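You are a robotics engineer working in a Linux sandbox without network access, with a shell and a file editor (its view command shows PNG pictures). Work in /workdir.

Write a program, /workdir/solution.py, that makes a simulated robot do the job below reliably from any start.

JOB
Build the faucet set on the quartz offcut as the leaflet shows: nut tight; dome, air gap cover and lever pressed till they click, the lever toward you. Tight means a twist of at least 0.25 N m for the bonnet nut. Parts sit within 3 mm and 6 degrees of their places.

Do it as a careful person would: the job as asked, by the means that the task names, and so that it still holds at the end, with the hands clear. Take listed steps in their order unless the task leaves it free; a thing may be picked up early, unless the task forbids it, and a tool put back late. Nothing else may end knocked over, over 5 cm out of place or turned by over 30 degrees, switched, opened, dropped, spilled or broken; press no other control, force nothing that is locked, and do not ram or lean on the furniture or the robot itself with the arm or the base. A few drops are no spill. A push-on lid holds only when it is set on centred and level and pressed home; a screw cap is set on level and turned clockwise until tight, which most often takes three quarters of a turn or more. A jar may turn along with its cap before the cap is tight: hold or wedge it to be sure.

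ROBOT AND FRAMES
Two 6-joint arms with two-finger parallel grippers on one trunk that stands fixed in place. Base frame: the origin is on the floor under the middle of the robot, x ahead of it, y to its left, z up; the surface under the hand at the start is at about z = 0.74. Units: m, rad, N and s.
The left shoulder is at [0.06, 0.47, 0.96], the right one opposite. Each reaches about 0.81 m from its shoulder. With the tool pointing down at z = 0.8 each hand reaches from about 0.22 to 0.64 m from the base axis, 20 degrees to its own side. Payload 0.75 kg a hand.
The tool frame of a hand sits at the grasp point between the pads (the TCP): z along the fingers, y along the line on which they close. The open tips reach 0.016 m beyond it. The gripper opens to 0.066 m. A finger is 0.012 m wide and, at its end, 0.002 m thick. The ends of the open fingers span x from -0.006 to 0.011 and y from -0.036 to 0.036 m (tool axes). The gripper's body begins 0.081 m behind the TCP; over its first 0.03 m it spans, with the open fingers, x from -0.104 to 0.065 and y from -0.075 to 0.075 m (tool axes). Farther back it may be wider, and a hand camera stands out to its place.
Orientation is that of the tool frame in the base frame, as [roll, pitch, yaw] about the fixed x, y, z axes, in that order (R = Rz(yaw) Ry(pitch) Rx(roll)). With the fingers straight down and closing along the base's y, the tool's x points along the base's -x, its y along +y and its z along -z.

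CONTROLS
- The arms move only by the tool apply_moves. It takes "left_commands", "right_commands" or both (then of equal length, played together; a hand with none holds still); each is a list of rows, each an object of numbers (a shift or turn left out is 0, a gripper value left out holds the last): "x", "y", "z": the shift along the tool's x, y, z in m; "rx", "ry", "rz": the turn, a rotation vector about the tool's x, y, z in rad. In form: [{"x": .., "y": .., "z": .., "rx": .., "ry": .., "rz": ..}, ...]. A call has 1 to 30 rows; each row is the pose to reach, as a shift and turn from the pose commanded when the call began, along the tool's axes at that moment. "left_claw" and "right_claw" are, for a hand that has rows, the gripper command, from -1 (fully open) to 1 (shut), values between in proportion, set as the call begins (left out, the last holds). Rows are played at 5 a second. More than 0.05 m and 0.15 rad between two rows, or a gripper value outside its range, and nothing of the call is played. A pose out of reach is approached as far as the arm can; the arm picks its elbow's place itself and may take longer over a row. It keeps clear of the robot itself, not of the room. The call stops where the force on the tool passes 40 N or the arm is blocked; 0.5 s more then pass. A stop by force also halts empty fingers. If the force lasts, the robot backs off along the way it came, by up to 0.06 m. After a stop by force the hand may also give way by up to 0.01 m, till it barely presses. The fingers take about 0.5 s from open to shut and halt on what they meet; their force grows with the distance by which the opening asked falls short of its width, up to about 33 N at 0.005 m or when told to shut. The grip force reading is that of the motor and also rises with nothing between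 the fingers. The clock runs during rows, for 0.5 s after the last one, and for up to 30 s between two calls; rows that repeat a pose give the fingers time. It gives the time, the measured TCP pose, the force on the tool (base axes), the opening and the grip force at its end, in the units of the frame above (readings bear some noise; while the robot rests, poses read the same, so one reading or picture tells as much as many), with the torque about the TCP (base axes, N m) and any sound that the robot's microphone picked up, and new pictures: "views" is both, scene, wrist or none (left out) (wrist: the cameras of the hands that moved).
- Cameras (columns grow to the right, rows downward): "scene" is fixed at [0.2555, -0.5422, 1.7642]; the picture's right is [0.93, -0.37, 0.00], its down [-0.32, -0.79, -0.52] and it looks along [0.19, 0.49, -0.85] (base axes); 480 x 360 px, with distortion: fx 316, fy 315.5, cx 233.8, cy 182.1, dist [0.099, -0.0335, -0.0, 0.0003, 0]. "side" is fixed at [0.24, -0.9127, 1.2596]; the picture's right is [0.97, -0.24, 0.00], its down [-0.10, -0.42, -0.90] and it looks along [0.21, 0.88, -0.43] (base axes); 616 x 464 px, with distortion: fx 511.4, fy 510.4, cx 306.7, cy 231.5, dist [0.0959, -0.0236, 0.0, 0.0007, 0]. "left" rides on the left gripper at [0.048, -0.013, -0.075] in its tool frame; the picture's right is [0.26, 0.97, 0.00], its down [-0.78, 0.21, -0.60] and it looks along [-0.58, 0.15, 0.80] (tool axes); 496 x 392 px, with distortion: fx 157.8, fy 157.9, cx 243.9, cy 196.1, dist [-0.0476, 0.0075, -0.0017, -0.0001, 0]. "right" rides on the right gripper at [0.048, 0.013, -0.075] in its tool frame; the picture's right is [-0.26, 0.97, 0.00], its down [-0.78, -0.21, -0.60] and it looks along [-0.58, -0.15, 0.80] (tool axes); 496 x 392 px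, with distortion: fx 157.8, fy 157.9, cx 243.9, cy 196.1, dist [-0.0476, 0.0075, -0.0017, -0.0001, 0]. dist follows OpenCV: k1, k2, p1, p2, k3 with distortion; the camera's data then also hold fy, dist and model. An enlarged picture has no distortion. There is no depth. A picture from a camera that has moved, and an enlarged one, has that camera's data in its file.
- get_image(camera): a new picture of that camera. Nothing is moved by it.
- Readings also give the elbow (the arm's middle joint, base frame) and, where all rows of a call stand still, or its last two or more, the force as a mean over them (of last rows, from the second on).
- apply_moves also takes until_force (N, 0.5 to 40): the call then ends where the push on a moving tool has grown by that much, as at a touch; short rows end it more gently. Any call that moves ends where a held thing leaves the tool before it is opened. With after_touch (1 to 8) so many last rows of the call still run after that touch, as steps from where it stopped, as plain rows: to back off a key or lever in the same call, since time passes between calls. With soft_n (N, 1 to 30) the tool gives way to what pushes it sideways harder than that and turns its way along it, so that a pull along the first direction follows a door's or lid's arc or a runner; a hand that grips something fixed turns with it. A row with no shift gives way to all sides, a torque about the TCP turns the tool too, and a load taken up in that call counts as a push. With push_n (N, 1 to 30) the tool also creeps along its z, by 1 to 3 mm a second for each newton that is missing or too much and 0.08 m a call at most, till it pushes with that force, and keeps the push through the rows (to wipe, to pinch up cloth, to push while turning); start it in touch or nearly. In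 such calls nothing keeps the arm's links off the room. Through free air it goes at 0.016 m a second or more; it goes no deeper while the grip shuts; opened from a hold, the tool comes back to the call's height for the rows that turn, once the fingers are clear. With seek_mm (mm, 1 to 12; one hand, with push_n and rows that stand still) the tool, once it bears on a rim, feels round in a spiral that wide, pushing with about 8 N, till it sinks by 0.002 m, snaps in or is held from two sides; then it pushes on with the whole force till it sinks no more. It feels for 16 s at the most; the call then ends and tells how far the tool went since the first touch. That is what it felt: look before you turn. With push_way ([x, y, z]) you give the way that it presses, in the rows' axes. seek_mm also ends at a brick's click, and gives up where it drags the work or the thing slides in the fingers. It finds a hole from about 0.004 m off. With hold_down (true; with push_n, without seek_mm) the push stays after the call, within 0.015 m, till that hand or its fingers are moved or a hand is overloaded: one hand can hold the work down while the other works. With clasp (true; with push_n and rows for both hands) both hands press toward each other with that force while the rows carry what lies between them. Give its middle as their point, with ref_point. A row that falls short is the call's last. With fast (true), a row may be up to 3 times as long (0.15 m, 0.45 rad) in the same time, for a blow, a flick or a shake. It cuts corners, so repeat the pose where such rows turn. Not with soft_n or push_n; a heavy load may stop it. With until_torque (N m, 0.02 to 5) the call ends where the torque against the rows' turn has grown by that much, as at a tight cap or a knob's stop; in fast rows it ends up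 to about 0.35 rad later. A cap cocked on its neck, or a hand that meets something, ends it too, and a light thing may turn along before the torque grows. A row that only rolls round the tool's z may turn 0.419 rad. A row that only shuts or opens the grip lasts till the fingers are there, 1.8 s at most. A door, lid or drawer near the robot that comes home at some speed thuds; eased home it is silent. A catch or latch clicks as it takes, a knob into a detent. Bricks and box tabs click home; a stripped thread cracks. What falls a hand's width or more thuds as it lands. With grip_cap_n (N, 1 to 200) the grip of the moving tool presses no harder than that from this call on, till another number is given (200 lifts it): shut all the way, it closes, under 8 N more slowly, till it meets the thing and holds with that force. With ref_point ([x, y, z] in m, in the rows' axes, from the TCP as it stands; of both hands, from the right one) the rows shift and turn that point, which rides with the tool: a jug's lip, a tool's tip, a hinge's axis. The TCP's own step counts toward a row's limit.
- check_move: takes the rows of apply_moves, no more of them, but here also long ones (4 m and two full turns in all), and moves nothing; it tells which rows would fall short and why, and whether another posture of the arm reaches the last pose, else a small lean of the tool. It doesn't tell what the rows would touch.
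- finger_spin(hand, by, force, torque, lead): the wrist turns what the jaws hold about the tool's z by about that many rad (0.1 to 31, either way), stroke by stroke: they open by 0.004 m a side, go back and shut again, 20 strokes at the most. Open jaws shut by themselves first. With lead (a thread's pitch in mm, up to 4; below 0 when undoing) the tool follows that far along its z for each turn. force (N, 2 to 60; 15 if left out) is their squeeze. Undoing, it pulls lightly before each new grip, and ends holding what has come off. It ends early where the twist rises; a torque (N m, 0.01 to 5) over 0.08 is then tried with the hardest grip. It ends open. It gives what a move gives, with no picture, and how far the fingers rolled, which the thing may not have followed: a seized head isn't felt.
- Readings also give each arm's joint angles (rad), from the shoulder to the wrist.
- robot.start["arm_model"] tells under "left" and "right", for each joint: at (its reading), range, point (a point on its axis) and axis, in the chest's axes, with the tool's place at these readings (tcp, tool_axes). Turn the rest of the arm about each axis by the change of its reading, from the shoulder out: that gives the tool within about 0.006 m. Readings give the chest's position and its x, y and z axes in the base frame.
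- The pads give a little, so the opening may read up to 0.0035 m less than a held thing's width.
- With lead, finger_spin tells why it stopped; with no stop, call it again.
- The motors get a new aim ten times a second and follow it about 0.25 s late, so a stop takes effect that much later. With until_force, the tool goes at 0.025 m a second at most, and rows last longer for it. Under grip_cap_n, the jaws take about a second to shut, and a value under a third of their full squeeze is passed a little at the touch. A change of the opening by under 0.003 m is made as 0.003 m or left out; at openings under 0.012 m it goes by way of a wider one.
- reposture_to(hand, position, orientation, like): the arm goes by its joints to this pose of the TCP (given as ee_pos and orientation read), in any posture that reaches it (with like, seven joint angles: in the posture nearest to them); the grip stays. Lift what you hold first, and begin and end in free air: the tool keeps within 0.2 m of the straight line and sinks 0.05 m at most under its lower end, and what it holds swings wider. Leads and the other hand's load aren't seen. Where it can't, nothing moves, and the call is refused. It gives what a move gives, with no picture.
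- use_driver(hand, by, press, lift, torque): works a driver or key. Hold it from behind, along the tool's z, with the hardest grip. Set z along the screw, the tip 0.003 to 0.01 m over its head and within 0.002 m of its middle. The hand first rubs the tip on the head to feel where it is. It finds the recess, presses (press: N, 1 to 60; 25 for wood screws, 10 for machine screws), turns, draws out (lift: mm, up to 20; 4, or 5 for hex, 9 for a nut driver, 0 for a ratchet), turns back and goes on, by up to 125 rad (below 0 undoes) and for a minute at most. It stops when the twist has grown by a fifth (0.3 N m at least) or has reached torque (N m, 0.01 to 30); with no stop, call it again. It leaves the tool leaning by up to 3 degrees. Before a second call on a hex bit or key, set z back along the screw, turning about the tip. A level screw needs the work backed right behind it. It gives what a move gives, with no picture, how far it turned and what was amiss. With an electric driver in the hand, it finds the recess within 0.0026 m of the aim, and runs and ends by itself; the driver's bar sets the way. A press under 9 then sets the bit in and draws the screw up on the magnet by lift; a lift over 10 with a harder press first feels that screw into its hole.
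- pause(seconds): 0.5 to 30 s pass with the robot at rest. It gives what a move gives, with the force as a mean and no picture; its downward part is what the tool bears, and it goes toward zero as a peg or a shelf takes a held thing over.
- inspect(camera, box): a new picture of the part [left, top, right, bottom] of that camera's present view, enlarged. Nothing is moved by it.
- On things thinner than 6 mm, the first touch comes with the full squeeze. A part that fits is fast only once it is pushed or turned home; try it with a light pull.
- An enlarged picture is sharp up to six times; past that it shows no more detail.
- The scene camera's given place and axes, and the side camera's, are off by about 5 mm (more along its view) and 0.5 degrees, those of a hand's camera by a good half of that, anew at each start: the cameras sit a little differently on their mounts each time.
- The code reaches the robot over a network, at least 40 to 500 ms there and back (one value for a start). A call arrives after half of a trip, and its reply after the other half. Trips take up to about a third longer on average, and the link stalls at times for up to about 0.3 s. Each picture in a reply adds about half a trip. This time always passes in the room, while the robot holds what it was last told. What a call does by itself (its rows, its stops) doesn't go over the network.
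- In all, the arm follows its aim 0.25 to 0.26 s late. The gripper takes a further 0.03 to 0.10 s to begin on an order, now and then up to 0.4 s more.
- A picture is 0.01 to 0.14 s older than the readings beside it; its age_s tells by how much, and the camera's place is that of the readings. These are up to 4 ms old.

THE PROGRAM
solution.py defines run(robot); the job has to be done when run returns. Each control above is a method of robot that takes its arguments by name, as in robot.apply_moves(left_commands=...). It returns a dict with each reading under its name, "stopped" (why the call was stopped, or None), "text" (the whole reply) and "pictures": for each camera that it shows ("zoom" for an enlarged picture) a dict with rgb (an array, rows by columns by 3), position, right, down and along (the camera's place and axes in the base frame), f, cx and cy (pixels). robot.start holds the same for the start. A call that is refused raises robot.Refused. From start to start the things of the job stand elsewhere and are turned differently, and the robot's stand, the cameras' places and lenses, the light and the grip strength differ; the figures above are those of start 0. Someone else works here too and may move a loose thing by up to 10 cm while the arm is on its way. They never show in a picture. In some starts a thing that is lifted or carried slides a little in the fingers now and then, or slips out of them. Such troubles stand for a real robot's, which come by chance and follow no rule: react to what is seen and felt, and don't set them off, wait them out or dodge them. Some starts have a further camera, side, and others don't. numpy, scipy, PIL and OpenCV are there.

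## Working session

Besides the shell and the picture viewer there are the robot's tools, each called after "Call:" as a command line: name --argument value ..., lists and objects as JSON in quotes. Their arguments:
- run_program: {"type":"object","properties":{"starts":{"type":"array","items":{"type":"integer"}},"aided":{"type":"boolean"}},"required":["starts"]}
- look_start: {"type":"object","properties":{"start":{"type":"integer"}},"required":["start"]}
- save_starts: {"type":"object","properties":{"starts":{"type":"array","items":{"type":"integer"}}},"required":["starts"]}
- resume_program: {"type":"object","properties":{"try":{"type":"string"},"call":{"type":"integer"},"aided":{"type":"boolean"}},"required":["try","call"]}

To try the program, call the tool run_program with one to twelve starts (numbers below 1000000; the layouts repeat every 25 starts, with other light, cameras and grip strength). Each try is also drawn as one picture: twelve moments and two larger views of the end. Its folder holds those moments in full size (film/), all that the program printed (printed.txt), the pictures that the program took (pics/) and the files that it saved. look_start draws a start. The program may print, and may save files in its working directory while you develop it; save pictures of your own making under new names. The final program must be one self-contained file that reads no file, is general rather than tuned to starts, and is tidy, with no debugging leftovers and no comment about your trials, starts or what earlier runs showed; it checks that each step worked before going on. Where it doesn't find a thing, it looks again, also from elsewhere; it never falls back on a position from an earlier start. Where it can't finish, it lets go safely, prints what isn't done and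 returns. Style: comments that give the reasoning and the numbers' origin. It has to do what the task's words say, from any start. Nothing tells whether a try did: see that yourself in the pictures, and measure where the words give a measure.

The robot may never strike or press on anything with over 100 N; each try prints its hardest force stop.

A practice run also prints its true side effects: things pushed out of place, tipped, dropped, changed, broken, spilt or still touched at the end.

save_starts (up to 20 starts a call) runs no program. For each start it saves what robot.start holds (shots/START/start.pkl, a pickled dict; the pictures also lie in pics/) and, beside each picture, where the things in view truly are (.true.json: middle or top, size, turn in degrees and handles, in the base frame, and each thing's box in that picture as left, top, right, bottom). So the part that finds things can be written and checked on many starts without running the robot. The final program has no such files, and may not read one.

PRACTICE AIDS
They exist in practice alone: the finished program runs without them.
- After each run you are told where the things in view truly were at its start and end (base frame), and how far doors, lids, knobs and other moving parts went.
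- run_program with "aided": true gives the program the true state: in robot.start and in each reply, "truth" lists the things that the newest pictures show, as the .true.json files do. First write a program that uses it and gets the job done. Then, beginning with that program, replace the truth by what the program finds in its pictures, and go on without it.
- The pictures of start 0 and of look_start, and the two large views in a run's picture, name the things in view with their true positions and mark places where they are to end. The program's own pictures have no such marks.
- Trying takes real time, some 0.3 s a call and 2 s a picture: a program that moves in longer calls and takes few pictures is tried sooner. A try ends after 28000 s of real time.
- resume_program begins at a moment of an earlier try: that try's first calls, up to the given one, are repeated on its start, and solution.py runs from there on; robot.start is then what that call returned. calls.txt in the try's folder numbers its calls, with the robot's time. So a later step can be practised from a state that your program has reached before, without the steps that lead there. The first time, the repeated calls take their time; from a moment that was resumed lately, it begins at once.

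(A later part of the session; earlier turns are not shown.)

View /workdir/v/a.png

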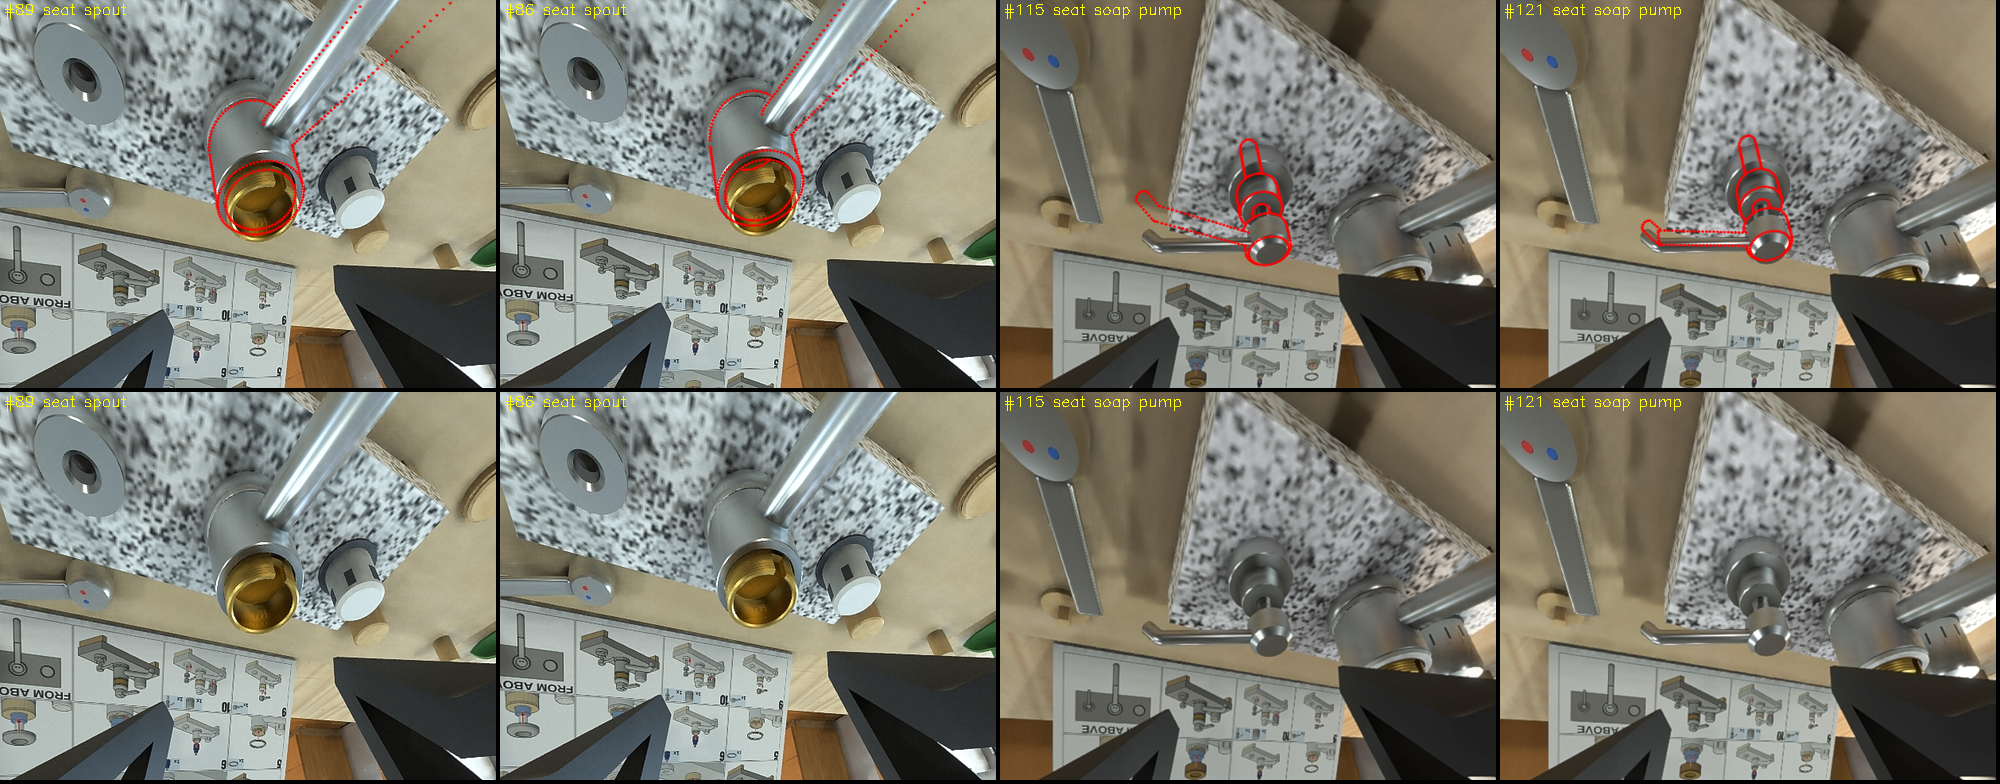

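```bash
cd /workdir; ls; wc -l src/*.py x/*.py; ls runs | tail -20
```

```text
base.py
both.sh
cal.pkl
cl.py
dev.py
ev.py
fv.py
lst.py
mk.py
mon.sh
mont.py
old
pics
runs
sh.py
shots
show.py
solution.py
src
st_poses.pkl
start0
t.py
t10.py
t2.py
t3.py
t4.py
t5.py
t6.py
t7.py
t8.py
t9.py
tr.py
v
x
    98 src/a_geometry.py
   188 src/b_shapes.py
    95 src/c_models.py
   281 src/d_vision.py
   302 src/e_arm.py
   136 src/f_parts.py
   202 src/f_search.py
   261 src/g_plan.py
   226 src/h_eyes.py
   332 src/i_hands.py
    14 src/j_run.py
    61 x/dbg.py
    29 x/e5.py
    62 x/e6.py
    33 x/e7.py
     7 x/r6.py
     2 x/r7.py
    10 x/r8.py
    31 x/r9.py
  2370 total
014_start108
014_start109
014_start110
014_start112
014_start113
014_start116
014_start119
015_start125
015_start126
015_start128
015_start129
015_start131
015_start133
015_start134
015_start135
015_start138
015_start141
015_start144
016_start126
017_start2
```

```bash
cd /workdir; cat src/f_search.py src/f_parts.py
```

```text
# ----------------------------------------------------------------------------
# Finding parts: every way a part can rest is tried at every pixel of its
# colour, and the best tries are fitted and weighed against each other
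# ----------------------------------------------------------------------------

Find = namedtuple("Find", "shape T views like gain")
SAMPLES = 40
# Directions spread evenly over the sphere, some 16 degrees apart.
HEIGHTS = np.linspace(-1, 1, 162)
DIRECTIONS = spin(Z, 2.39996 * np.arange(162))[..., 0] * np.sqrt(1 - HEIGHTS ** 2)[:, None] + HEIGHTS[:, None] * Z


@lru_cache(maxsize=None)
def template(shape, direction):
    """Even samples of what shows from one of DIRECTIONS: of the edges (place,
    direction) and of the skin (place, normal, colour, whether it is chrome)."""
    def drawn(weights):
        return np.searchsorted(np.cumsum(weights), (np.arange(SAMPLES) + 0.5) / SAMPLES * weights.sum())

    way = DIRECTIONS[direction]
    camera = Camera(pose(shape.middle + 0.35 * way, rot(swing(Z, -way))), 1, (10, 10), (20, 20))
    *_, weights, edges = camera.contour(shape, IDENTITY, 150)
    skin, _, facing = camera.surface(shape, IDENTITY)
    skin = skin[drawn(facing)]
    return np.column_stack([shape.edges[edges[drawn(weights)], :6], shape.skin[skin, :6], shape.colours[skin],
                            shape.chrome[skin]]).astype(np.float32)


@lru_cache(maxsize=None)
def stances(shape):
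    """The turns in which a shape may rest, a few mm apart at its ends."""
    leaning = [rot(t * DEG * unit([-66, 0, 74])) for t in range(-60, 61, 30)]
    turns, step = {
        # On its stands or on the socket and the nozzle, either of which may be off the board; or on its side.
        SPOUT: ([rot(-t * DEG * Y) for t in (0, 14, 20)] + [rot(t * DEG * X) for t in (90, -90)], 3),
        LEVER: ([rot(t * DEG * X) for t in (0, 90, -90, 180)], 5),
        # Upright in its holder, on either side, or propped on the ends of its tube and nozzle.
        PUMP: ([np.eye(3)] + [rot(t * DEG * X) for t in (95, -95, 116, -116)] + [rot(-45 * DEG * Y) @ R for R in leaning], 7.5),
        CARTRIDGE: ([np.eye(3), rot(90 * DEG * Y)], 10),
        COVER: ([np.eye(3), rot(90 * DEG * Y), rot(180 * DEG * Y)], 10),
    }.get(shape, ([np.eye(3), rot(21 * DEG * Y)], 30))      # flat, or across the board's edge
    R = np.concatenate([spin(Z, np.arange(0, 360, step) * DEG) @ turn for turn in turns])
    if shape not in (SPOUT, LEVER, PUMP):
        R = R[np.unique(R[..., 2].round(3) + 0.0, axis=0, return_index=True)[1]]
    return R, (R[:, 2] @ shape.hull.T).min(1)


def dropped(shape, T):
    """T raised or lowered till the shape just touches the board or the table."""
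    points = apply(T, shape.hull)
    return raised(T, (floor(points) - points[:, 2]).max())


def scan(picture, shapes, tile=40, margin=280):
    """Likely poses of the shapes in one picture: (score, shape, pose, picture, pixel)."""
    # Layers for the templates to be laid on: edges in 8 directions, the colours, and an empty one.
    layers = np.pad(np.vstack([picture.layers * picture.free, picture.colours]), ((0, 1), (margin, margin), (margin, margin)))
    strides = np.array([1, layers.shape[2], layers[0].size])
    stride = int(np.clip(2.6 * MM * picture.f / (picture.eye[2] - BOARD_TOP * MM), 2, 6))
    found = []
    for shape in shapes:
        R, lowest = stances(shape)
        colour, each = np.bincount(shape.colours).argmax(), np.arange(len(R))
        spots = np.argwhere(picture.colours[colour, ::stride, ::stride].T > 0.6) * stride
        spots = spots[np.all(np.abs(picture.at_height(spots, BOARD_TOP * MM)[:, :2] - [0.02, 0]) < [0.36, 0.62], 1)]
        for corner in np.unique(spots // tile, axis=0):
            # Within a tile the view changes too little to matter.
            pixels = spots[np.all(spots // tile == corner, 1)]
            if len(pixels) < 4:
                continue
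            middle = pixels.mean(0)
            ray = unit(picture.rays(middle))
            table = np.array([template(shape, k) for k in (-ray @ R @ DIRECTIONS.T).argmax(1)])
            edges, along, skin, normals = (table[..., k:k + 3] @ R.swapaxes(1, 2) for k in (0, 3, 6, 9))
            shown = ~((table[..., 13] > 0) & mirrors_wood(normals, ray))
            # The sample that is laid on the pixel: one of the right colour that faces the camera.
            anchors = skin[each, (shown * (table[..., 12] == colour) * (1 - normals @ ray + normals[..., 2])).argmax(1)]
            heights = anchors[:, 2] - lowest + floor(picture.at_height(middle, -0.04))
            origins = (picture.at_height(middle, heights) - anchors)[:, None]
            at = picture.project(origins + edges)
            turn = bearing(picture.project(origins + edges + 1e-3 * along) - at) / np.pi * 8 + 4
            layer = np.hstack([turn.round() % 8, np.where(shown, 8 + table[..., 12], len(layers) - 1)])
            at = np.clip(np.hstack([at, picture.project(origins + skin)]) - middle, -margin, margin - 1)
            index = (np.dstack([at.round(), layer]) @ strides).astype(int)
            weights = np.repeat(np.column_stack([np.full(len(R), 2.5 / SAMPLES), 1 / (shown.sum(1) + 3)]), SAMPLES, 1)
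            scores = np.array([(layers.take(index + k) * weights).sum(1) for k in (pixels + margin) @ strides[:2]]).T
            for k in np.argsort(-scores.max(1))[:4]:
                pixel = pixels[scores[k].argmax()]
                T = dropped(shape, pose(picture.at_height(pixel, heights[k]) - anchors[k], R[k]))
                T = pose(picture.at_height(pixel, T[2, 3] + anchors[k, 2]) - anchors[k], R[k])
                found.append((scores[k].max(), shape, T, picture, pixel))
    return found


def likeness(pictures, shape, T):
    """How well pictures bear out a pose, edges and colours counting for 1 each,
    and the area in which they do. A mere corner of a part in view isn't believed."""
    support, count = np.array([picture.support(shape, T) for picture in pictures]).T
    area, agreed = sum(picture.colouring(shape, T).sum(1) for picture in pictures)
    return support @ count / (count.sum() + 20) + agreed / (area + 30 * MM * MM), area


def alike(shape, A, B):
    """Whether two poses are about the same."""
    axes = [0, 2] if shape in (SPOUT, LEVER, PUMP) else [2]
    return norm(apply(A, shape.middle) - apply(B, shape.middle)) < 12 * MM and norm((A - B)[:3, axes].T).max() < 0.3


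def rested(shape, T):
    """T set exactly upright or level where a flat top leaves it no other way
    to be, and how far the pose may then be doubted."""
    points = apply(T, shape.hull)
    levels = floor(points[points[:, 2] < points[:, 2].min() + 6 * MM])
    tilt = np.arccos(np.clip(T[2, 2], -1, 1))
    exact = np.round(tilt / (np.pi / 2)) * np.pi / 2
    middle = apply(T, shape.middle)
    for place in RING_PEGS * MM:
        if shape in RINGS and tilt < 25 * DEG and norm((middle - place)[:2]) < 8 * MM:
            return pose(np.r_[middle[:2], place[2]]), doubt([0.003, 0.003, 0.0007], 0.015)
    if shape in (SPOUT, PUMP) or np.ptp(levels) > 0 or abs(tilt - exact) > 14 * DEG or (shape is LEVER and exact):
        return T, doubt_about(pose(middle), T, [0.005, 0.005, 0.003], [0.06, 0.06, 0.1])
    T = orbit(T, middle, (exact - tilt) * unit(np.cross(Z, T[:3, 2])))
    bare = levels[0] - 12 * MM < points[:, 2].min() < levels[0] + 12 * MM and norm((STANDS.cloud - middle)[:, :2]).min() > 0.015
    T = dropped(shape, T) if bare else T
    turns = [0.015, 0.015, 0.1] if exact != np.pi / 2 else [0.015, 0.1, 0.1]
    frame = pose(middle, spin(Z, bearing(T[:3, 2]) + np.pi / 2))
    return T, doubt_about(frame, T, [0.005, 0.005, 0.001 if bare else 0.003], turns)


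def key_shown(pictures, T):
    """How much of the cartridge's red key is in sight at the pose T, and how much of that is red (mm^2)."""
    return sum(picture.colouring(CARTRIDGE, T)[:, RED] for picture in pictures) / MM ** 2


def keyed(pictures, T):
    """The cartridge's pose T, turned about its axis to match the red key and the square stem."""
    def merit(turn):
        U = T @ pose(R=spin(Z, turn))
        support = sum(picture.support(CARTRIDGE, U)[0] for picture in pictures)
        return key_shown(pictures, U) @ [-1, 2.5] + 100 * support - 0.1 * abs(turn)

    return T @ pose(R=spin(Z, max(np.arange(-180, 180, 10) * DEG, key=merit)))


def recognise(pictures, shapes, guesses=()):
    """Yields (shape, pose) for those of the shapes that are found. The surest
    goes first, and claims its pixels from the rest."""
    def judged(shape, T, views):
        like, area = likeness(views, shape, T)
        return Find(shape, T, views, like, (like - 0.75) * np.sqrt(area))

    def outdone(f):
        # A bit of a part, or of a larger one, may well look very much like the part.
        return any(g.shape is f.shape or norm(apply(f.T, f.shape.middle) - apply(g.T, g.shape.middle)) < g.shape.radius
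                   for g in fitted if g.gain > f.gain)

    shapes, tried, fitted = list(shapes), [], []
    guesses = list(guesses) + [(ring, pose(place * MM)) for ring in RINGS for place in RING_PEGS]
    tries = sorted((t for picture in pictures for t in scan(picture, set(shapes))), key=lambda t: -t[0])
    tries = [(9, shape, T, None, (0, 0)) for shape, T in guesses] + tries
    while shapes:
        for score, shape, T, picture, (u, v) in tries:
            middle = pose(apply(T, shape.middle))
            views = [p for p in pictures if p.inside(p.project(middle[:3, 3]), -2 * p.f * shape.radius)]
            if (score > 0.6 and shape in shapes and views and (picture is None or picture.free[v, u])
                    and sum(f.shape is shape for f in fitted) < 6 + 2 * (shape in RINGS)
                    and not any(other is shape and alike(shape, T, U) for other, U in tried)):
                prior = doubt_about(middle, T, [0.01, 0.01, 0.005], [0.15, 0.15, 0.2])
                U = fit([picture], shape, T, prior, (4, 2.5, 1.5))[0] if picture else T
                U = fit(views, shape, U, prior, (6, 4, 2), T)[0]
                U = fit(views, shape, *rested(shape, U), (3, 2, 1.2))[0]
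                tried += [(shape, T), (shape, U)]
                fitted.append(judged(shape, U, views))
        # Right fits have a likeness of 0.85 to 1.6, and nearly all wrong ones less than 0.8.
        fitted = [f for f in fitted if f.like > 0.8]
        if not fitted:
            return
        shape, T, views, like, gain = max((f for f in fitted if not outdone(f)), key=lambda f: f.like)
        if shape is CARTRIDGE:
            T = fit(views, shape, *rested(shape, keyed(views, T)), (3, 2, 1.2))[0]
        note("   found", shape=SHAPES[id(shape)], like=like, next=[round(f.gain / gain, 2) for f in fitted if f.shape is shape and not alike(shape, T, f.T)], T=np.r_[apply(T, shape.middle) * 1000, np.arccos(T[2, 2]) / DEG, bearing(T[:3, 0]) / DEG])
        yield shape, T
        shapes.remove(shape)
        for picture in views:
            picture.claim([(shape, T)])
            picture.scene.append((shape, T))
        fitted = [judged(*f[:3]) if norm((f.T - T)[:3, 3]) < 0.25 else f for f in fitted
                  if f.shape in shapes and not alike(shape, T, f.T)]


def leaflet_place(pictures):
    """The leaflet's pose: where along the board its lower part shows no wood."""
    sheet = np.array([(190 + 0.56 * h, y, h - 67) for h in (10, 30, 50, 70) for y in range(-210, 211, 10)]) * MM
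    shifts = np.arange(-300, 301, 5)[:, None] * MM * Y
    score = -norm(shifts)
    for picture in pictures:
        pixels = picture.project(sheet + shifts[:, None])
        u, v = np.moveaxis(np.clip(pixels, 0, picture.size - 1).astype(int), -1, 0)
        score = score + ((picture.colours[GREY, v, u] - 0.4) * (picture.free[v, u] & picture.inside(pixels))).sum(1)
    return pose(shifts[score.argmax()])


# ----------------------------------------------------------------------------
# The parts: where they go and how they can be held
# ----------------------------------------------------------------------------

YAWS = np.arange(-165, 181, 15) * DEG
TILTS = np.array([-45, -30, -15, 0, 12, 22, 30, 37, 44, 51, 58, 70, 90, 110]) * DEG
TIP_CORNERS = np.array([(x, 0, FINGER_CUTS[0][0]) for x in FINGER_CUTS[0][1]]) * MM

# A way to hold a part: the tool's pose in the part's frame, the spot between
# the fingers that is put on the part, the widths shut and open, a cost, and
# whether it is firm enough to fit the part with.
Grasp = namedtuple("Grasp", "pose pad width opening cost firm", defaults=[True])
# A round stretch of a part that the fingers can close on.
Band = namedtuple("Band", "centre axis radius")


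def floor(points):
    """The height of the board or the table under each point."""
    x, y = points[..., 0] / MM, points[..., 1] / MM
    on_board = (x > BOARD_X[0]) & (x < BOARD_X[1]) & (y > BOARD_Y[0]) & (y < BOARD_Y[1])
    return np.where(on_board, BOARD_TOP, TABLE_TOP) * MM


def raised(T, height):
    return moved(T, np.asarray(height)[..., None] * Z)


def overreach(poses):
    """How high a part has to be let go for the fingertips to stay 1 mm above its seat."""
    lowest = (poses[..., 2, :3] @ TIP_CORNERS.T).min(-1) + poses[..., 2, 3]
    return np.where(lowest < -0.1 * MM, MM - lowest, 0)


def band(centre, axis, radius):
    return Band(np.array(centre) * MM, unit(axis), radius * MM)


def grasps_on(shape, band, R, pad, cost, firm=True, spare=16):
    """The grasp with the tool's axes R on a band, as a list: empty if the hand,
    open or shut, would touch another bit of the part."""
    G, width = pose(band.centre - R @ pad, R), round(2 * band.radius / MM)
    opening = min(width + spare, round(WIDEST / MM))
    rest = shape.cloud[norm(np.cross(shape.cloud - band.centre, band.axis)) > band.radius + 0.8 * MM]
    room = min(gap(palm(1).solids + palm(-1).solids, G, shape.cloud, 6 * MM),
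               *(gap(fingers(w).solids, G, rest, 6 * MM) for w in (width, opening)))
    return [Grasp(G, pad, 2 * band.radius, opening * MM, cost + 1 - room / (6 * MM), firm)] if room > 1.5 * MM else []


class Part:
    """A loose part. Lengths are given in mm.

    seat: its origin's place in the finished set.
    entry, clear: the heights of its origin at which it meets what it fits on,
        and at which it passes over everything there.
    holds: bands round its axis, as (height, radius, how far the fingertips may
        reach below the part's bottom).
    limbs: further bands, good enough to carry or turn it by.
    facing: "keyed" if it goes on one way round only, "swivels" if it can be
        turned afterward; a round part has none.
    press: the push (N) that the hand gives it before letting go.
    top: for a part that clicks, its top's height and the opening with which
        both fingertips land on that top.
    weight, centre: about what it weighs (N), and where.
    """

    def __init__(self, name, shape, seat, entry, holds, clear=None, limbs=(), facing=None, press=4, top=None, weight=0,
                 centre=(0, 0, 0)):
        self.name, self.shape, self.facing, self.press = name, shape, facing, press
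        self.seat, self.entry, self.clear = pose(np.array(seat) * MM), entry * MM, (clear or entry) * MM
        self.weight, self.centre = weight, np.array(centre) * MM
        self.bands = [band((0, 0, height), Z, radius) for height, radius, _ in holds] + list(limbs)
        # Its pose; whether that is certain; whether it has clicked or is tight; whether it is finished.
        self.T, self.sure, self.fast, self.mounted = None, False, False, False

        self.grasps = []
        for hold, (height, _, under) in zip(self.bands, holds):
            for tilt in TILTS:
                # The grip's middle lies between the fingertip's lowest corner
                # and the pad's middle, as far up as the room below allows.
                corner = TIP_CORNERS[0] + ramp(tilt, -0.1, 0.1) * (TIP_CORNERS[1] - TIP_CORNERS[0])
                depth = (corner - PAD) @ [np.sin(tilt), 0, np.cos(tilt)]
                share = min(1, (height + under) * MM / max(depth, 1e-6))
                for R in pointing(YAWS, tilt):
                    self.grasps += grasps_on(shape, hold, R, corner + share * (PAD - corner), 0.6 * (1 - share) + 0.4 * (tilt < 0))
        # Once mounted, the spout is best turned by the far end of its tube.
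        self.handles = self.grasps + [grasp for yaw in (0, np.pi) for R in pointing(yaw, TILTS) if shape is SPOUT
                                      for grasp in grasps_on(shape, limbs[-1], R, PAD, -0.5, spare=24)]
        self.presses = [grasp for tilt in TILTS[5:10] for R in pointing(YAWS, tilt) if top
                        for grasp in grasps_on(shape, band((0, 0, top[0] + 4), Z, top[1] / 2), R, TIP_CORNERS[1], 0, spare=0)]

    @property
    def middle(self):
        return apply(self.T, self.shape.middle)

    @property
    def lift(self):
        """How far it has to rise to be off any stand that it may be on."""
        if self.on_post(self.T):
            return max(self.clear + 12 * MM - self.T[2, 3], 0.01)
        return 0.05 if self.shape is SPOUT else 0.03

    def on_post(self, T):
        """Whether, at the pose T, it is upright over its seat."""
        return norm((T - self.seat)[:2, 3]) < 8 * MM and T[2, 2] > np.cos(20 * DEG) and T[2, 3] > self.seat[2, 3] - 0.012

    def rests(self):
        """The ways it stands or lies by itself on a flat top: poses over the origin."""
        turns = {SPOUT: [rot(-15.2 * DEG * Y)], PUMP: [rot(side * 98 * DEG * X) for side in (1, -1)]}.get(self.shape, [np.eye(3)])
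        if self.shape in (CARTRIDGE, COVER) and abs(self.T[2, 2]) < 0.5:      # it may also stay on the side it lies on
            turns.append(rot(swing(self.T[:3, 2], self.T[:3, 2] * [1, 1, 0])) @ self.T[:3, :3])
        return [pose(-np.r_[(R @ self.shape.middle)[:2], (self.shape.hull @ R[2]).min()], R) for R in turns]


def kit():
    """The parts in the leaflet's order."""
    thin = [(2, 27, 4), (2, 27, 0)]
    tube = [band((x, 0, 11.1 - 0.37 * x), (1, 0, -0.37), 10) for x in (-55, -68, -82, -145)]
    handle = [band((x, 0, 15.5 - 0.16 * x), (1, 0, -0.16), 8.1) for x in (-35, -55, -75)]
    return [
        Part("base ring", BASE_RING, (0, 0, 0), 76, [(4, 29, 3), (4, 29, -0.5)]),
        Part("lower bearing ring", BEARING_RING, (0, 0, 9.8), 76, thin),
        Part("spout", SPOUT, (0, 0, 13.8), 76, [(45, 27, 0)], limbs=tube, facing="swivels", press=15, weight=2,
             centre=(-65, 0, 38)),
        Part("upper bearing ring", BEARING_RING, (0, 0, 61.8), 76, thin),
        Part("cartridge", CARTRIDGE, (0, 0, 51), 76, [(49, 12.45, 0), (28, 17.35, 0)], facing="keyed", press=12,
             weight=0.4, centre=(0, 0, 28)),
        Part("nut", NUT, (0, 0, 74), 86, [(16, 26.35, 0)], clear=124),
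        Part("dome", DOME, (0, 0, 90.5), 106, [(6, 26.2, -1)], clear=124, press=24, top=(14, 33)),
        Part("lever", LEVER, (0, 0, 105), 124, [(16, 19.5, -2)], limbs=handle, facing="keyed", press=24, top=(24.6, 16),
             weight=0.8, centre=(-18, 0, 17)),
        Part("air gap cover", COVER, (0, SIDE, 1.5), 42, [(40, 22.5, 0), (30, 22.5, 0)], press=24, top=(52, 16),
             weight=0.5, centre=(0, 0, 30)),
        Part("soap pump", PUMP, (0, -SIDE, -30.5), 14, [(84, 12.9, 0), (55, 12.9, 0)], limbs=[band((0, 0, 35), Z, 5.6)],
             facing="swivels", press=10, weight=0.5, centre=(-3, 0, 62))]
```

```bash
cd /workdir; cat src/h_eyes.py src/j_run.py; cat t9.py t10.py
```

```text
# ----------------------------------------------------------------------------
# Looking: for the slab, for loose parts, and at a part in or under the hand
# ----------------------------------------------------------------------------

# Places to look at, on one side of the slab (mm); together they take in the
# board and the table round it. The second set lies between the first.
SURVEYS = [(-150, 130), (-150, 380), (120, 400), (130, 190)], [(-200, 20), (-200, 280), (-40, 500), (10, 270), (200, 330)]
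# Edge support is 0.36 or more for a right pose of the slab, and 0.32 at most for a wrong one.
SUPPORTED = 0.33
# The evidence for a part in view is 3 to 35, and mostly under 2.5 where there is none.
PLAIN = 2.5


class Eyes(Workplace):
    @staticmethod
    def slab_in(picture, guesses, reach):
        """The best fit of the slab near the guesses: support, pose, information."""
        fits = []
        for T in guesses:
            T, information = fit([picture], SLAB, picture.align(SLAB, T, reach), doubt(0.02, 0.08), (6, 4, 2, 1.2))
            support, count = picture.support(SLAB, T)
            fits.append((support * ramp(count, 0, 300), T, information))       # a mere corner proves nothing
        return max(fits, key=lambda f: f[0])

    @staticmethod
    def misviews(picture, T):
        """Before calibration the camera may be rolled by 6 degrees, and 20 mm too near or far."""
        along = picture.T[:3, 2]
        return [moved(T, depth * along, roll * along) for roll in (0, -0.05, 0.05, -0.1, 0.1) for depth in (0, -0.02, 0.02)]

    def find_slab(self, arm):
        """Looks over the table for the brass body with the slab's outline round it."""
        for y in 0, -0.2, 0.2:
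            arm.assume(pose([0.55, y, 0.74 - TABLE_TOP * MM]))       # the table is at 0.74 m
            self.travel(arm, next(self.viewpoints(arm, 0 * Z, (0.45, 0.38))))
            picture = arm.look(0 * Z, 0.26)
            _, _, sizes, middles = cv2.connectedComponentsWithStats((picture.colours[BRASS] > 0.5).astype(np.uint8))
            places = picture.at_height(middles[1 + np.argsort(-sizes[1:, cv2.CC_STAT_AREA])], 0.04) - 0.04 * Z
            for place in places[norm(places) < 0.25][:4]:
                support, T, information = self.slab_in(picture, self.misviews(picture, pose(place)), 20)
                note("find slab", picture, [(SLAB, T)], support=support, off=difference(T, IDENTITY) * 1000)
                if support > SUPPORTED:
                    arm.learn(picture, T, information)
                    return
        raise Trouble("the quartz offcut isn't to be seen")

    def calibrate(self, arm):
        """Ties the arm's readings to the slab, by pictures from postures far apart."""
        choices = np.array(list(self.viewpoints(arm, 0.02 * Z, (0.24, 0.32, 0.4))))
        choices = choices[arm.tool(choices)[:, 2, 3] > 0.11]
        q, visited = choices[0], []
        for _ in range(10):
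            self.travel(arm, q)
            picture = arm.look(0.02 * Z, 0.15)
            guesses = self.misviews(picture, IDENTITY)
            support, T, information = self.slab_in(picture, *((guesses, 50) if len(arm.sightings) < 4 else (guesses[:3], 14)))
            note("calibrate", picture, [(SLAB, T)], support=support, off=difference(T, IDENTITY) * 1000)
            if support > SUPPORTED:
                arm.learn(picture, T, information)
            if len(arm.sightings) == 7:
                return
            visited.append(q)
            q = choices[norm((choices[:, None] - visited) * [2, 2, 1, 1, 1, 0.5]).min(1).argmax()]
        raise Trouble(f"the {arm.side} camera doesn't make out the slab")

    def views(self, point, radius, distances, slants=(0, 20, 40)):
        """Pictures of a point from ever new directions, the steepest first."""
        for arm in sorted(self.arms, key=lambda arm: norm(arm.base[:3, 3] - point) + 0.08 * arm.parked):
            choices = np.array(list(self.viewpoints(arm, point, distances, slants))).reshape(-1, 6)
            ways = unit(arm.camera(choices)[:, :3, 3] - point)
            merit, novelty = 0.3 * ways[:, 2] - np.linspace(0, 0.1, len(ways)), np.full(len(ways), 0.6)
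            while len(ways) and novelty.max() > 0.15:
                k = np.argmax(merit + novelty)
                self.travel(arm, choices[k], WIDEST)
                yield arm.look(point, radius)
                novelty = np.minimum(novelty, angle_between(ways, ways[k]))

    def identify(self, pictures, sought):
        """Updates the poses of the parts sought from pictures. Returns those not found."""
        if not pictures:
            return sought
        known = [(SLAB, IDENTITY)] + [(p.shape, p.T) for p in self.parts if p.T is not None and p not in sought]
        for picture in pictures:
            picture.scene = picture.scene[:1] + known
            picture.claim(picture.scene)
        if len(self.leaflet) > 1:
            self.leaflet = [(LEAFLET, leaflet_place(pictures))]
        for picture in pictures:
            picture.claim(self.leaflet)
            picture.scene += self.leaflet + [(STANDS, IDENTITY)]
        missing, shapes = list(sought), [p.shape for p in sought]
        # Either kind of ring passes for the other unless both are tried.
        if any(ring in shapes for ring in RINGS):
            shapes += {p.shape for p in self.parts if p.shape in RINGS and p.shape not in shapes and not p.mounted}
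        for shape, T in recognise(pictures, shapes, [(p.shape, p.T) for p in sought if p.T is not None]):
            matches = [p for p in missing if p.shape is shape]
            if matches:
                part = min(matches, key=lambda p: 1 if p.T is None else norm((p.T - T)[:3, 3]))
                part.T, part.sure = T, shape is not CARTRIDGE or key_shown(pictures, T)[1] > 10
                missing.remove(part)
            if not missing:
                break
        for picture in pictures: note("identify", picture, [(p.shape, p.T) for p in sought if p not in missing], missing=[p.name for p in missing])
        return missing

    def survey(self):
        """Looks all over the board for the loose parts. Those not found have no pose afterward."""
        missing = [part for part in self.parts if not part.mounted]
        for places in SURVEYS:
            sides = (1, -1) if self.arms[1].parked else (-1, 1)
            points = [np.array([x, side * y, -45]) * MM for side in sides for x, y in places]
            missing = self.identify([p for point in points for p in islice(self.views(point, 0.16, (0.4, 0.34)), 2)], missing)
            for part in missing:
                part.T = None
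            if not missing:
                return

    def locate(self, part):
        """Finds a loose part's exact pose: where it was, else round there, else anywhere."""
        def closely():
            views = self.views(part.middle, part.shape.radius + 0.04, (0.26, 0.32))
            if self.identify(list(islice(views, 2)), [part]):
                return False
            # The cartridge's key may face away, and its square stem leaves four ways for it to be turned.
            for _ in range(3):
                if not part.sure:
                    self.identify(list(islice(views, 1)), [part])
            return True

        if part.T is not None:
            if closely():
                return
            near = [p for p in self.parts if not p.mounted and (p.T is None or norm(p.middle - part.middle) < 0.1)]
            pictures = list(islice(self.views(part.middle, 0.13 + part.shape.radius, (0.4, 0.34)), 2))
            if part not in self.identify(pictures, near) and closely():
                return
        self.survey()
        if part.T is None:
            raise Trouble(f"the {part.name} isn't to be found")
        closely()

    def sight(self, arm, part, spread):
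        """Refines a resting part's pose from just above it. Returns how far off it was."""
        middle = part.middle
        picture = arm.look(middle, part.shape.radius + 4 * spread)
        picture.scene += self.scene(part)
        prior = doubt_about(pose(middle), part.T, [spread, spread, 1.5 * MM], [0.03, 0.03, 0.06])
        T, evidence = hunt([picture], part.shape, part.T, prior, orbit(part.T, middle, fanned(0.05, 0.15, 9)[:, None] * Z),
                           (4 * spread, 4 * spread, 1.5 * MM))
        note("sight " + part.name, picture, [(part.shape, T), (part.shape, part.T)], ev=evidence, like=likeness([picture], part.shape, T)[0], off=difference(T, part.T) * 1000)
        if evidence < PLAIN or likeness([picture], part.shape, T)[0] < 0.65:
            raise Trouble(f"the {part.name} isn't where it was")
        part.T = T
        return norm(part.middle - middle)

    def sight_held(self, picture=None):
        """Refines the held part's pose in the hand, in which it may have slid or swung."""
        part, arm = self.held, self.holder
        self.check_grip(arm, part, self.grasp)
        picture = picture or arm.look(apply(arm.tool() @ self.hold, part.shape.middle), part.shape.radius + 0.015)
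        picture.scene += self.scene(part)
        tool = arm.tool()
        expected, pinch = tool @ self.hold, tool @ pose(PINCH)
        # The fingers centre a part; it is freest to turn about the line on which they close.
        prior = doubt_about(pinch, expected, [1.5 * MM, 0.8 * MM, 1.5 * MM], [0.02, 0.03, 0.02])
        poses = orbit(expected, pinch[:3, 3], fanned(0.06, 0.9, 41)[:, None] * tool[:3, 1])
        T, evidence = hunt([picture], part.shape, expected, prior, poses, (10 * MM, 3 * MM, 10 * MM), tool[:3, :3])
        note("held " + part.name, picture, [(part.shape, T), (part.shape, expected)], ev=evidence, off=difference(inverse(tool) @ T, self.hold) * 1000, w=arm.width * 1000)
        self.hold = inverse(tool) @ T

    @staticmethod
    def check_grip(arm, part, grasp):
        # The pads give by up to 3.5 mm.
        if not -5 * MM < arm.width - grasp.width < 3 * MM:
            raise Trouble(f"the {part.name} isn't properly between the fingers")

    def anchor(self, picture, part, T):
        """Ties a picture of a part at T to the slab in it.

        The slab is loose and may have slid, and the calibration leaves about
        1 mm. So the frame is moved, level, to where the part's seat seems to be.
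        """
        built = Assembly(SLAB, [(p.shape, p.T) for p in self.parts if p.mounted and p is not part])
        hand, tool = picture.scene[0]
        picture.scene = [(hand, tool), (part.shape, T)]
        slab, evidence = hunt([picture], built, IDENTITY, doubt([MM, MM, 0.7 * MM], [0.003, 0.003, 0.004]),
                              pose(R=spin(Z, fanned(0.02, 0.15, 9))), (20 * MM, 20 * MM, 0), loyalty=1)
        note("seat " + part.name, picture, [(SLAB, slab), (part.shape, T)], ev=evidence, slab=difference(slab, IDENTITY) * 1000)
        picture.T = inverse(slab) @ picture.T
        picture.scene = [(hand, inverse(slab) @ tool)] + built.members
        entry = np.r_[part.seat[:2, 3], part.entry]
        level = pose((apply(slab, entry) - entry) * [1, 1, 0]) @ orbit(IDENTITY, entry, rotvec(slab) * Z)
        for arm in self.arms:
            arm.reframe(level)
        for other in self.parts:
            if other.T is not None and not other.on_post(other.T):
                other.T = inverse(level) @ other.T
        return picture

    def sight_entry(self):
        """Looks at the held part and its seat together."""
        part, arm = self.held, self.holder
        picture = arm.look((arm.tool() @ self.hold)[:3, 3], np.clip(2 * part.shape.radius, 0.065, 0.11))
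        self.sight_held(picture)
        self.anchor(picture, part, arm.tool() @ self.hold)

    def measure(self, part, pictures=None):
        """Finds how high a part is on its post and how it is turned, from the
        pictures given or from two sides. One that isn't there has no pose afterward."""
        if pictures is None:
            radius = part.shape.radius + 0.04
            pictures = islice(self.views(part.middle, radius, 0.16 + radius * np.array([0.5, 1]), (35, 55)), 2)
        pictures = [self.anchor(picture, part, part.T) for picture in pictures]
        low, high = part.seat[2, 3] - 0.008, part.entry + 0.005
        turns = bearing(part.T[:3, 0]) + (fanned(0.15, 1.5, 49) if part.facing else np.zeros(1))
        expected = pose(np.r_[part.seat[:2, 3], part.T[2, 3]], spin(Z, bearing(part.T[:3, 0])))
        poses = pose(np.r_[part.seat[:2, 3], (low + high) / 2], spin(Z, turns))
        T, evidence = hunt(pictures, part.shape, expected, doubt([0.7 * MM, 0.7 * MM, 2 * MM], [0.02, 0.02, 0.06]), poses,
                           (0, 0, (high - low) / 2))
        for picture in pictures: note("mounted " + part.name, picture, [(part.shape, T)], ev=evidence, T=difference(T, pose(part.seat[:3, 3] * [1, 1, 0])) * [1000, 1000, 1000, 1 / DEG, 1 / DEG, 1 / DEG])
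        if evidence < PLAIN:
            part.T, part.mounted = None, False
            raise Trouble(f"the {part.name} isn't on its post")
        part.T = T


def run(robot):
    hands = Hands(robot)
    try:
        hands.prepare()
        for part in hands.parts:
            hands.mount(part)
        hands.review()
        print("The faucet set is built.")
    except (Trouble, robot.Refused) as trouble:
        print(f"Stopped: {trouble}.")
        print("Not done:", ", ".join(part.name for part in hands.parts if not part.mounted) or "the last check")
    hands.withdraw()
# survey pictures of a run (first block of 'identify' pictures), recognised again offline
from dev import *
parts=kit(); N={id(p.shape):p.name for p in parts}
def go(run):
    d=rdir(run); U=unpickle(d+"/log.pkl"); idx=[k for k,e in enumerate(U) if "identify" in e["tag"]][:16]; del U
    pics=list(logs(run,idx).values()); st=pickle.load(open(d+'/start.pkl','rb')); th=st.get('truth') or things(runstart(run)%25); S=slab_of(runstart(run))
    for p in pics: p.scene=p.scene[:1]+[(SLAB,np.eye(4))]; p.claim(p.scene)
    lf=leaflet_place(pics)
    for p in pics: p.claim([(LEAFLET,lf)]); p.scene+=[(LEAFLET,lf),(STANDS,np.eye(4))]
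    t=time.time(); out=[]; res=[]
    for sh,T in recognise(pics,[p.shape for p in parts]):
        c=[x for x in th if x['name']==NAMES[N[id(sh)]]]; m=apply(T,sh.middle)+S
        if not c: out.append('?'); continue
        c=min(c,key=lambda t:norm(m-t['centre'])); dd=norm(m-c['centre'])*1000; dt=np.arccos(min(1,T[2,2]))/DEG-c['tilt']
        out.append(f"{N[id(sh)].split()[0][:4]} d{dd:.0f} t{dt:.0f}"+(' !!!' if dd>8 or abs(dt)>8 else '')); res.append((N[id(sh)],T))
    print(run[-3:],f'{time.time()-t:.0f}s',len(out),'|'.join(out),flush=True)
for r in sys.argv[1:]: go(r)
from dev import *
import dev
run,name=sys.argv[1],sys.argv[2]; sh=globals()[name]
d=rdir(run); U=unpickle(d+"/log.pkl"); idx=[k for k,e in enumerate(U) if "identify" in e["tag"]][:16]; del U
L=logs(run,idx); pics=list(L.values()); st=pickle.load(open(d+'/start.pkl','rb')); S=slab_of(runstart(run))
tn=[NAMES[p.name] for p in kit() if p.shape is sh][0]; t=[x for x in st['truth'] if x['name']==tn][0]; c=np.array(t['centre'])-S; print(t,c)
others=[(s,T) for s,T in pics[0].items if s is not sh]
for p in pics:
    p.scene=p.scene[:1]+[(SLAB,np.eye(4))]+others; p.claim(p.scene)
lf=leaflet_place(pics)
for p in pics: p.claim([(LEAFLET,lf)]); p.scene+=[(LEAFLET,lf),(STANDS,np.eye(4))]
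ol=likeness; C=[]
def lk(views,shape,T):
    l,a=ol(views,shape,T); ev=[v.evidence(shape,T,np.zeros((1,3)))[0] for v in views]; C.append((T,views))
    print('  at',(apply(T,shape.middle)*1000).round(),'tilt %.0f yaw %.0f like %.2f area %.0f gain %.1f'%(np.arccos(min(1,T[2,2]))/DEG,bearing(T[:3,0])/DEG,l,a*1e6,(l-.75)*np.sqrt(a)*1000),'ev %.1f'%sum(ev),np.round(ev,1)); return l,a
dev.likeness=lk
for s,T in recognise(pics,[sh]): pass
ims=[]
for P,lab in ((apply(T,sh.middle),'found'),(c,'true')):
    for p in [p for p in pics if p.inside(p.project(P))][:3]:
        u,v=(p.project(P)*2).astype(int); im=np.pad(draw(p,[(sh,T)],2),((130,130),(130,130),(0,0)))[v:v+260,u:u+260]; ims.append(im)
pack(ims,'v/%s.png'%run[-3:],1600)
```

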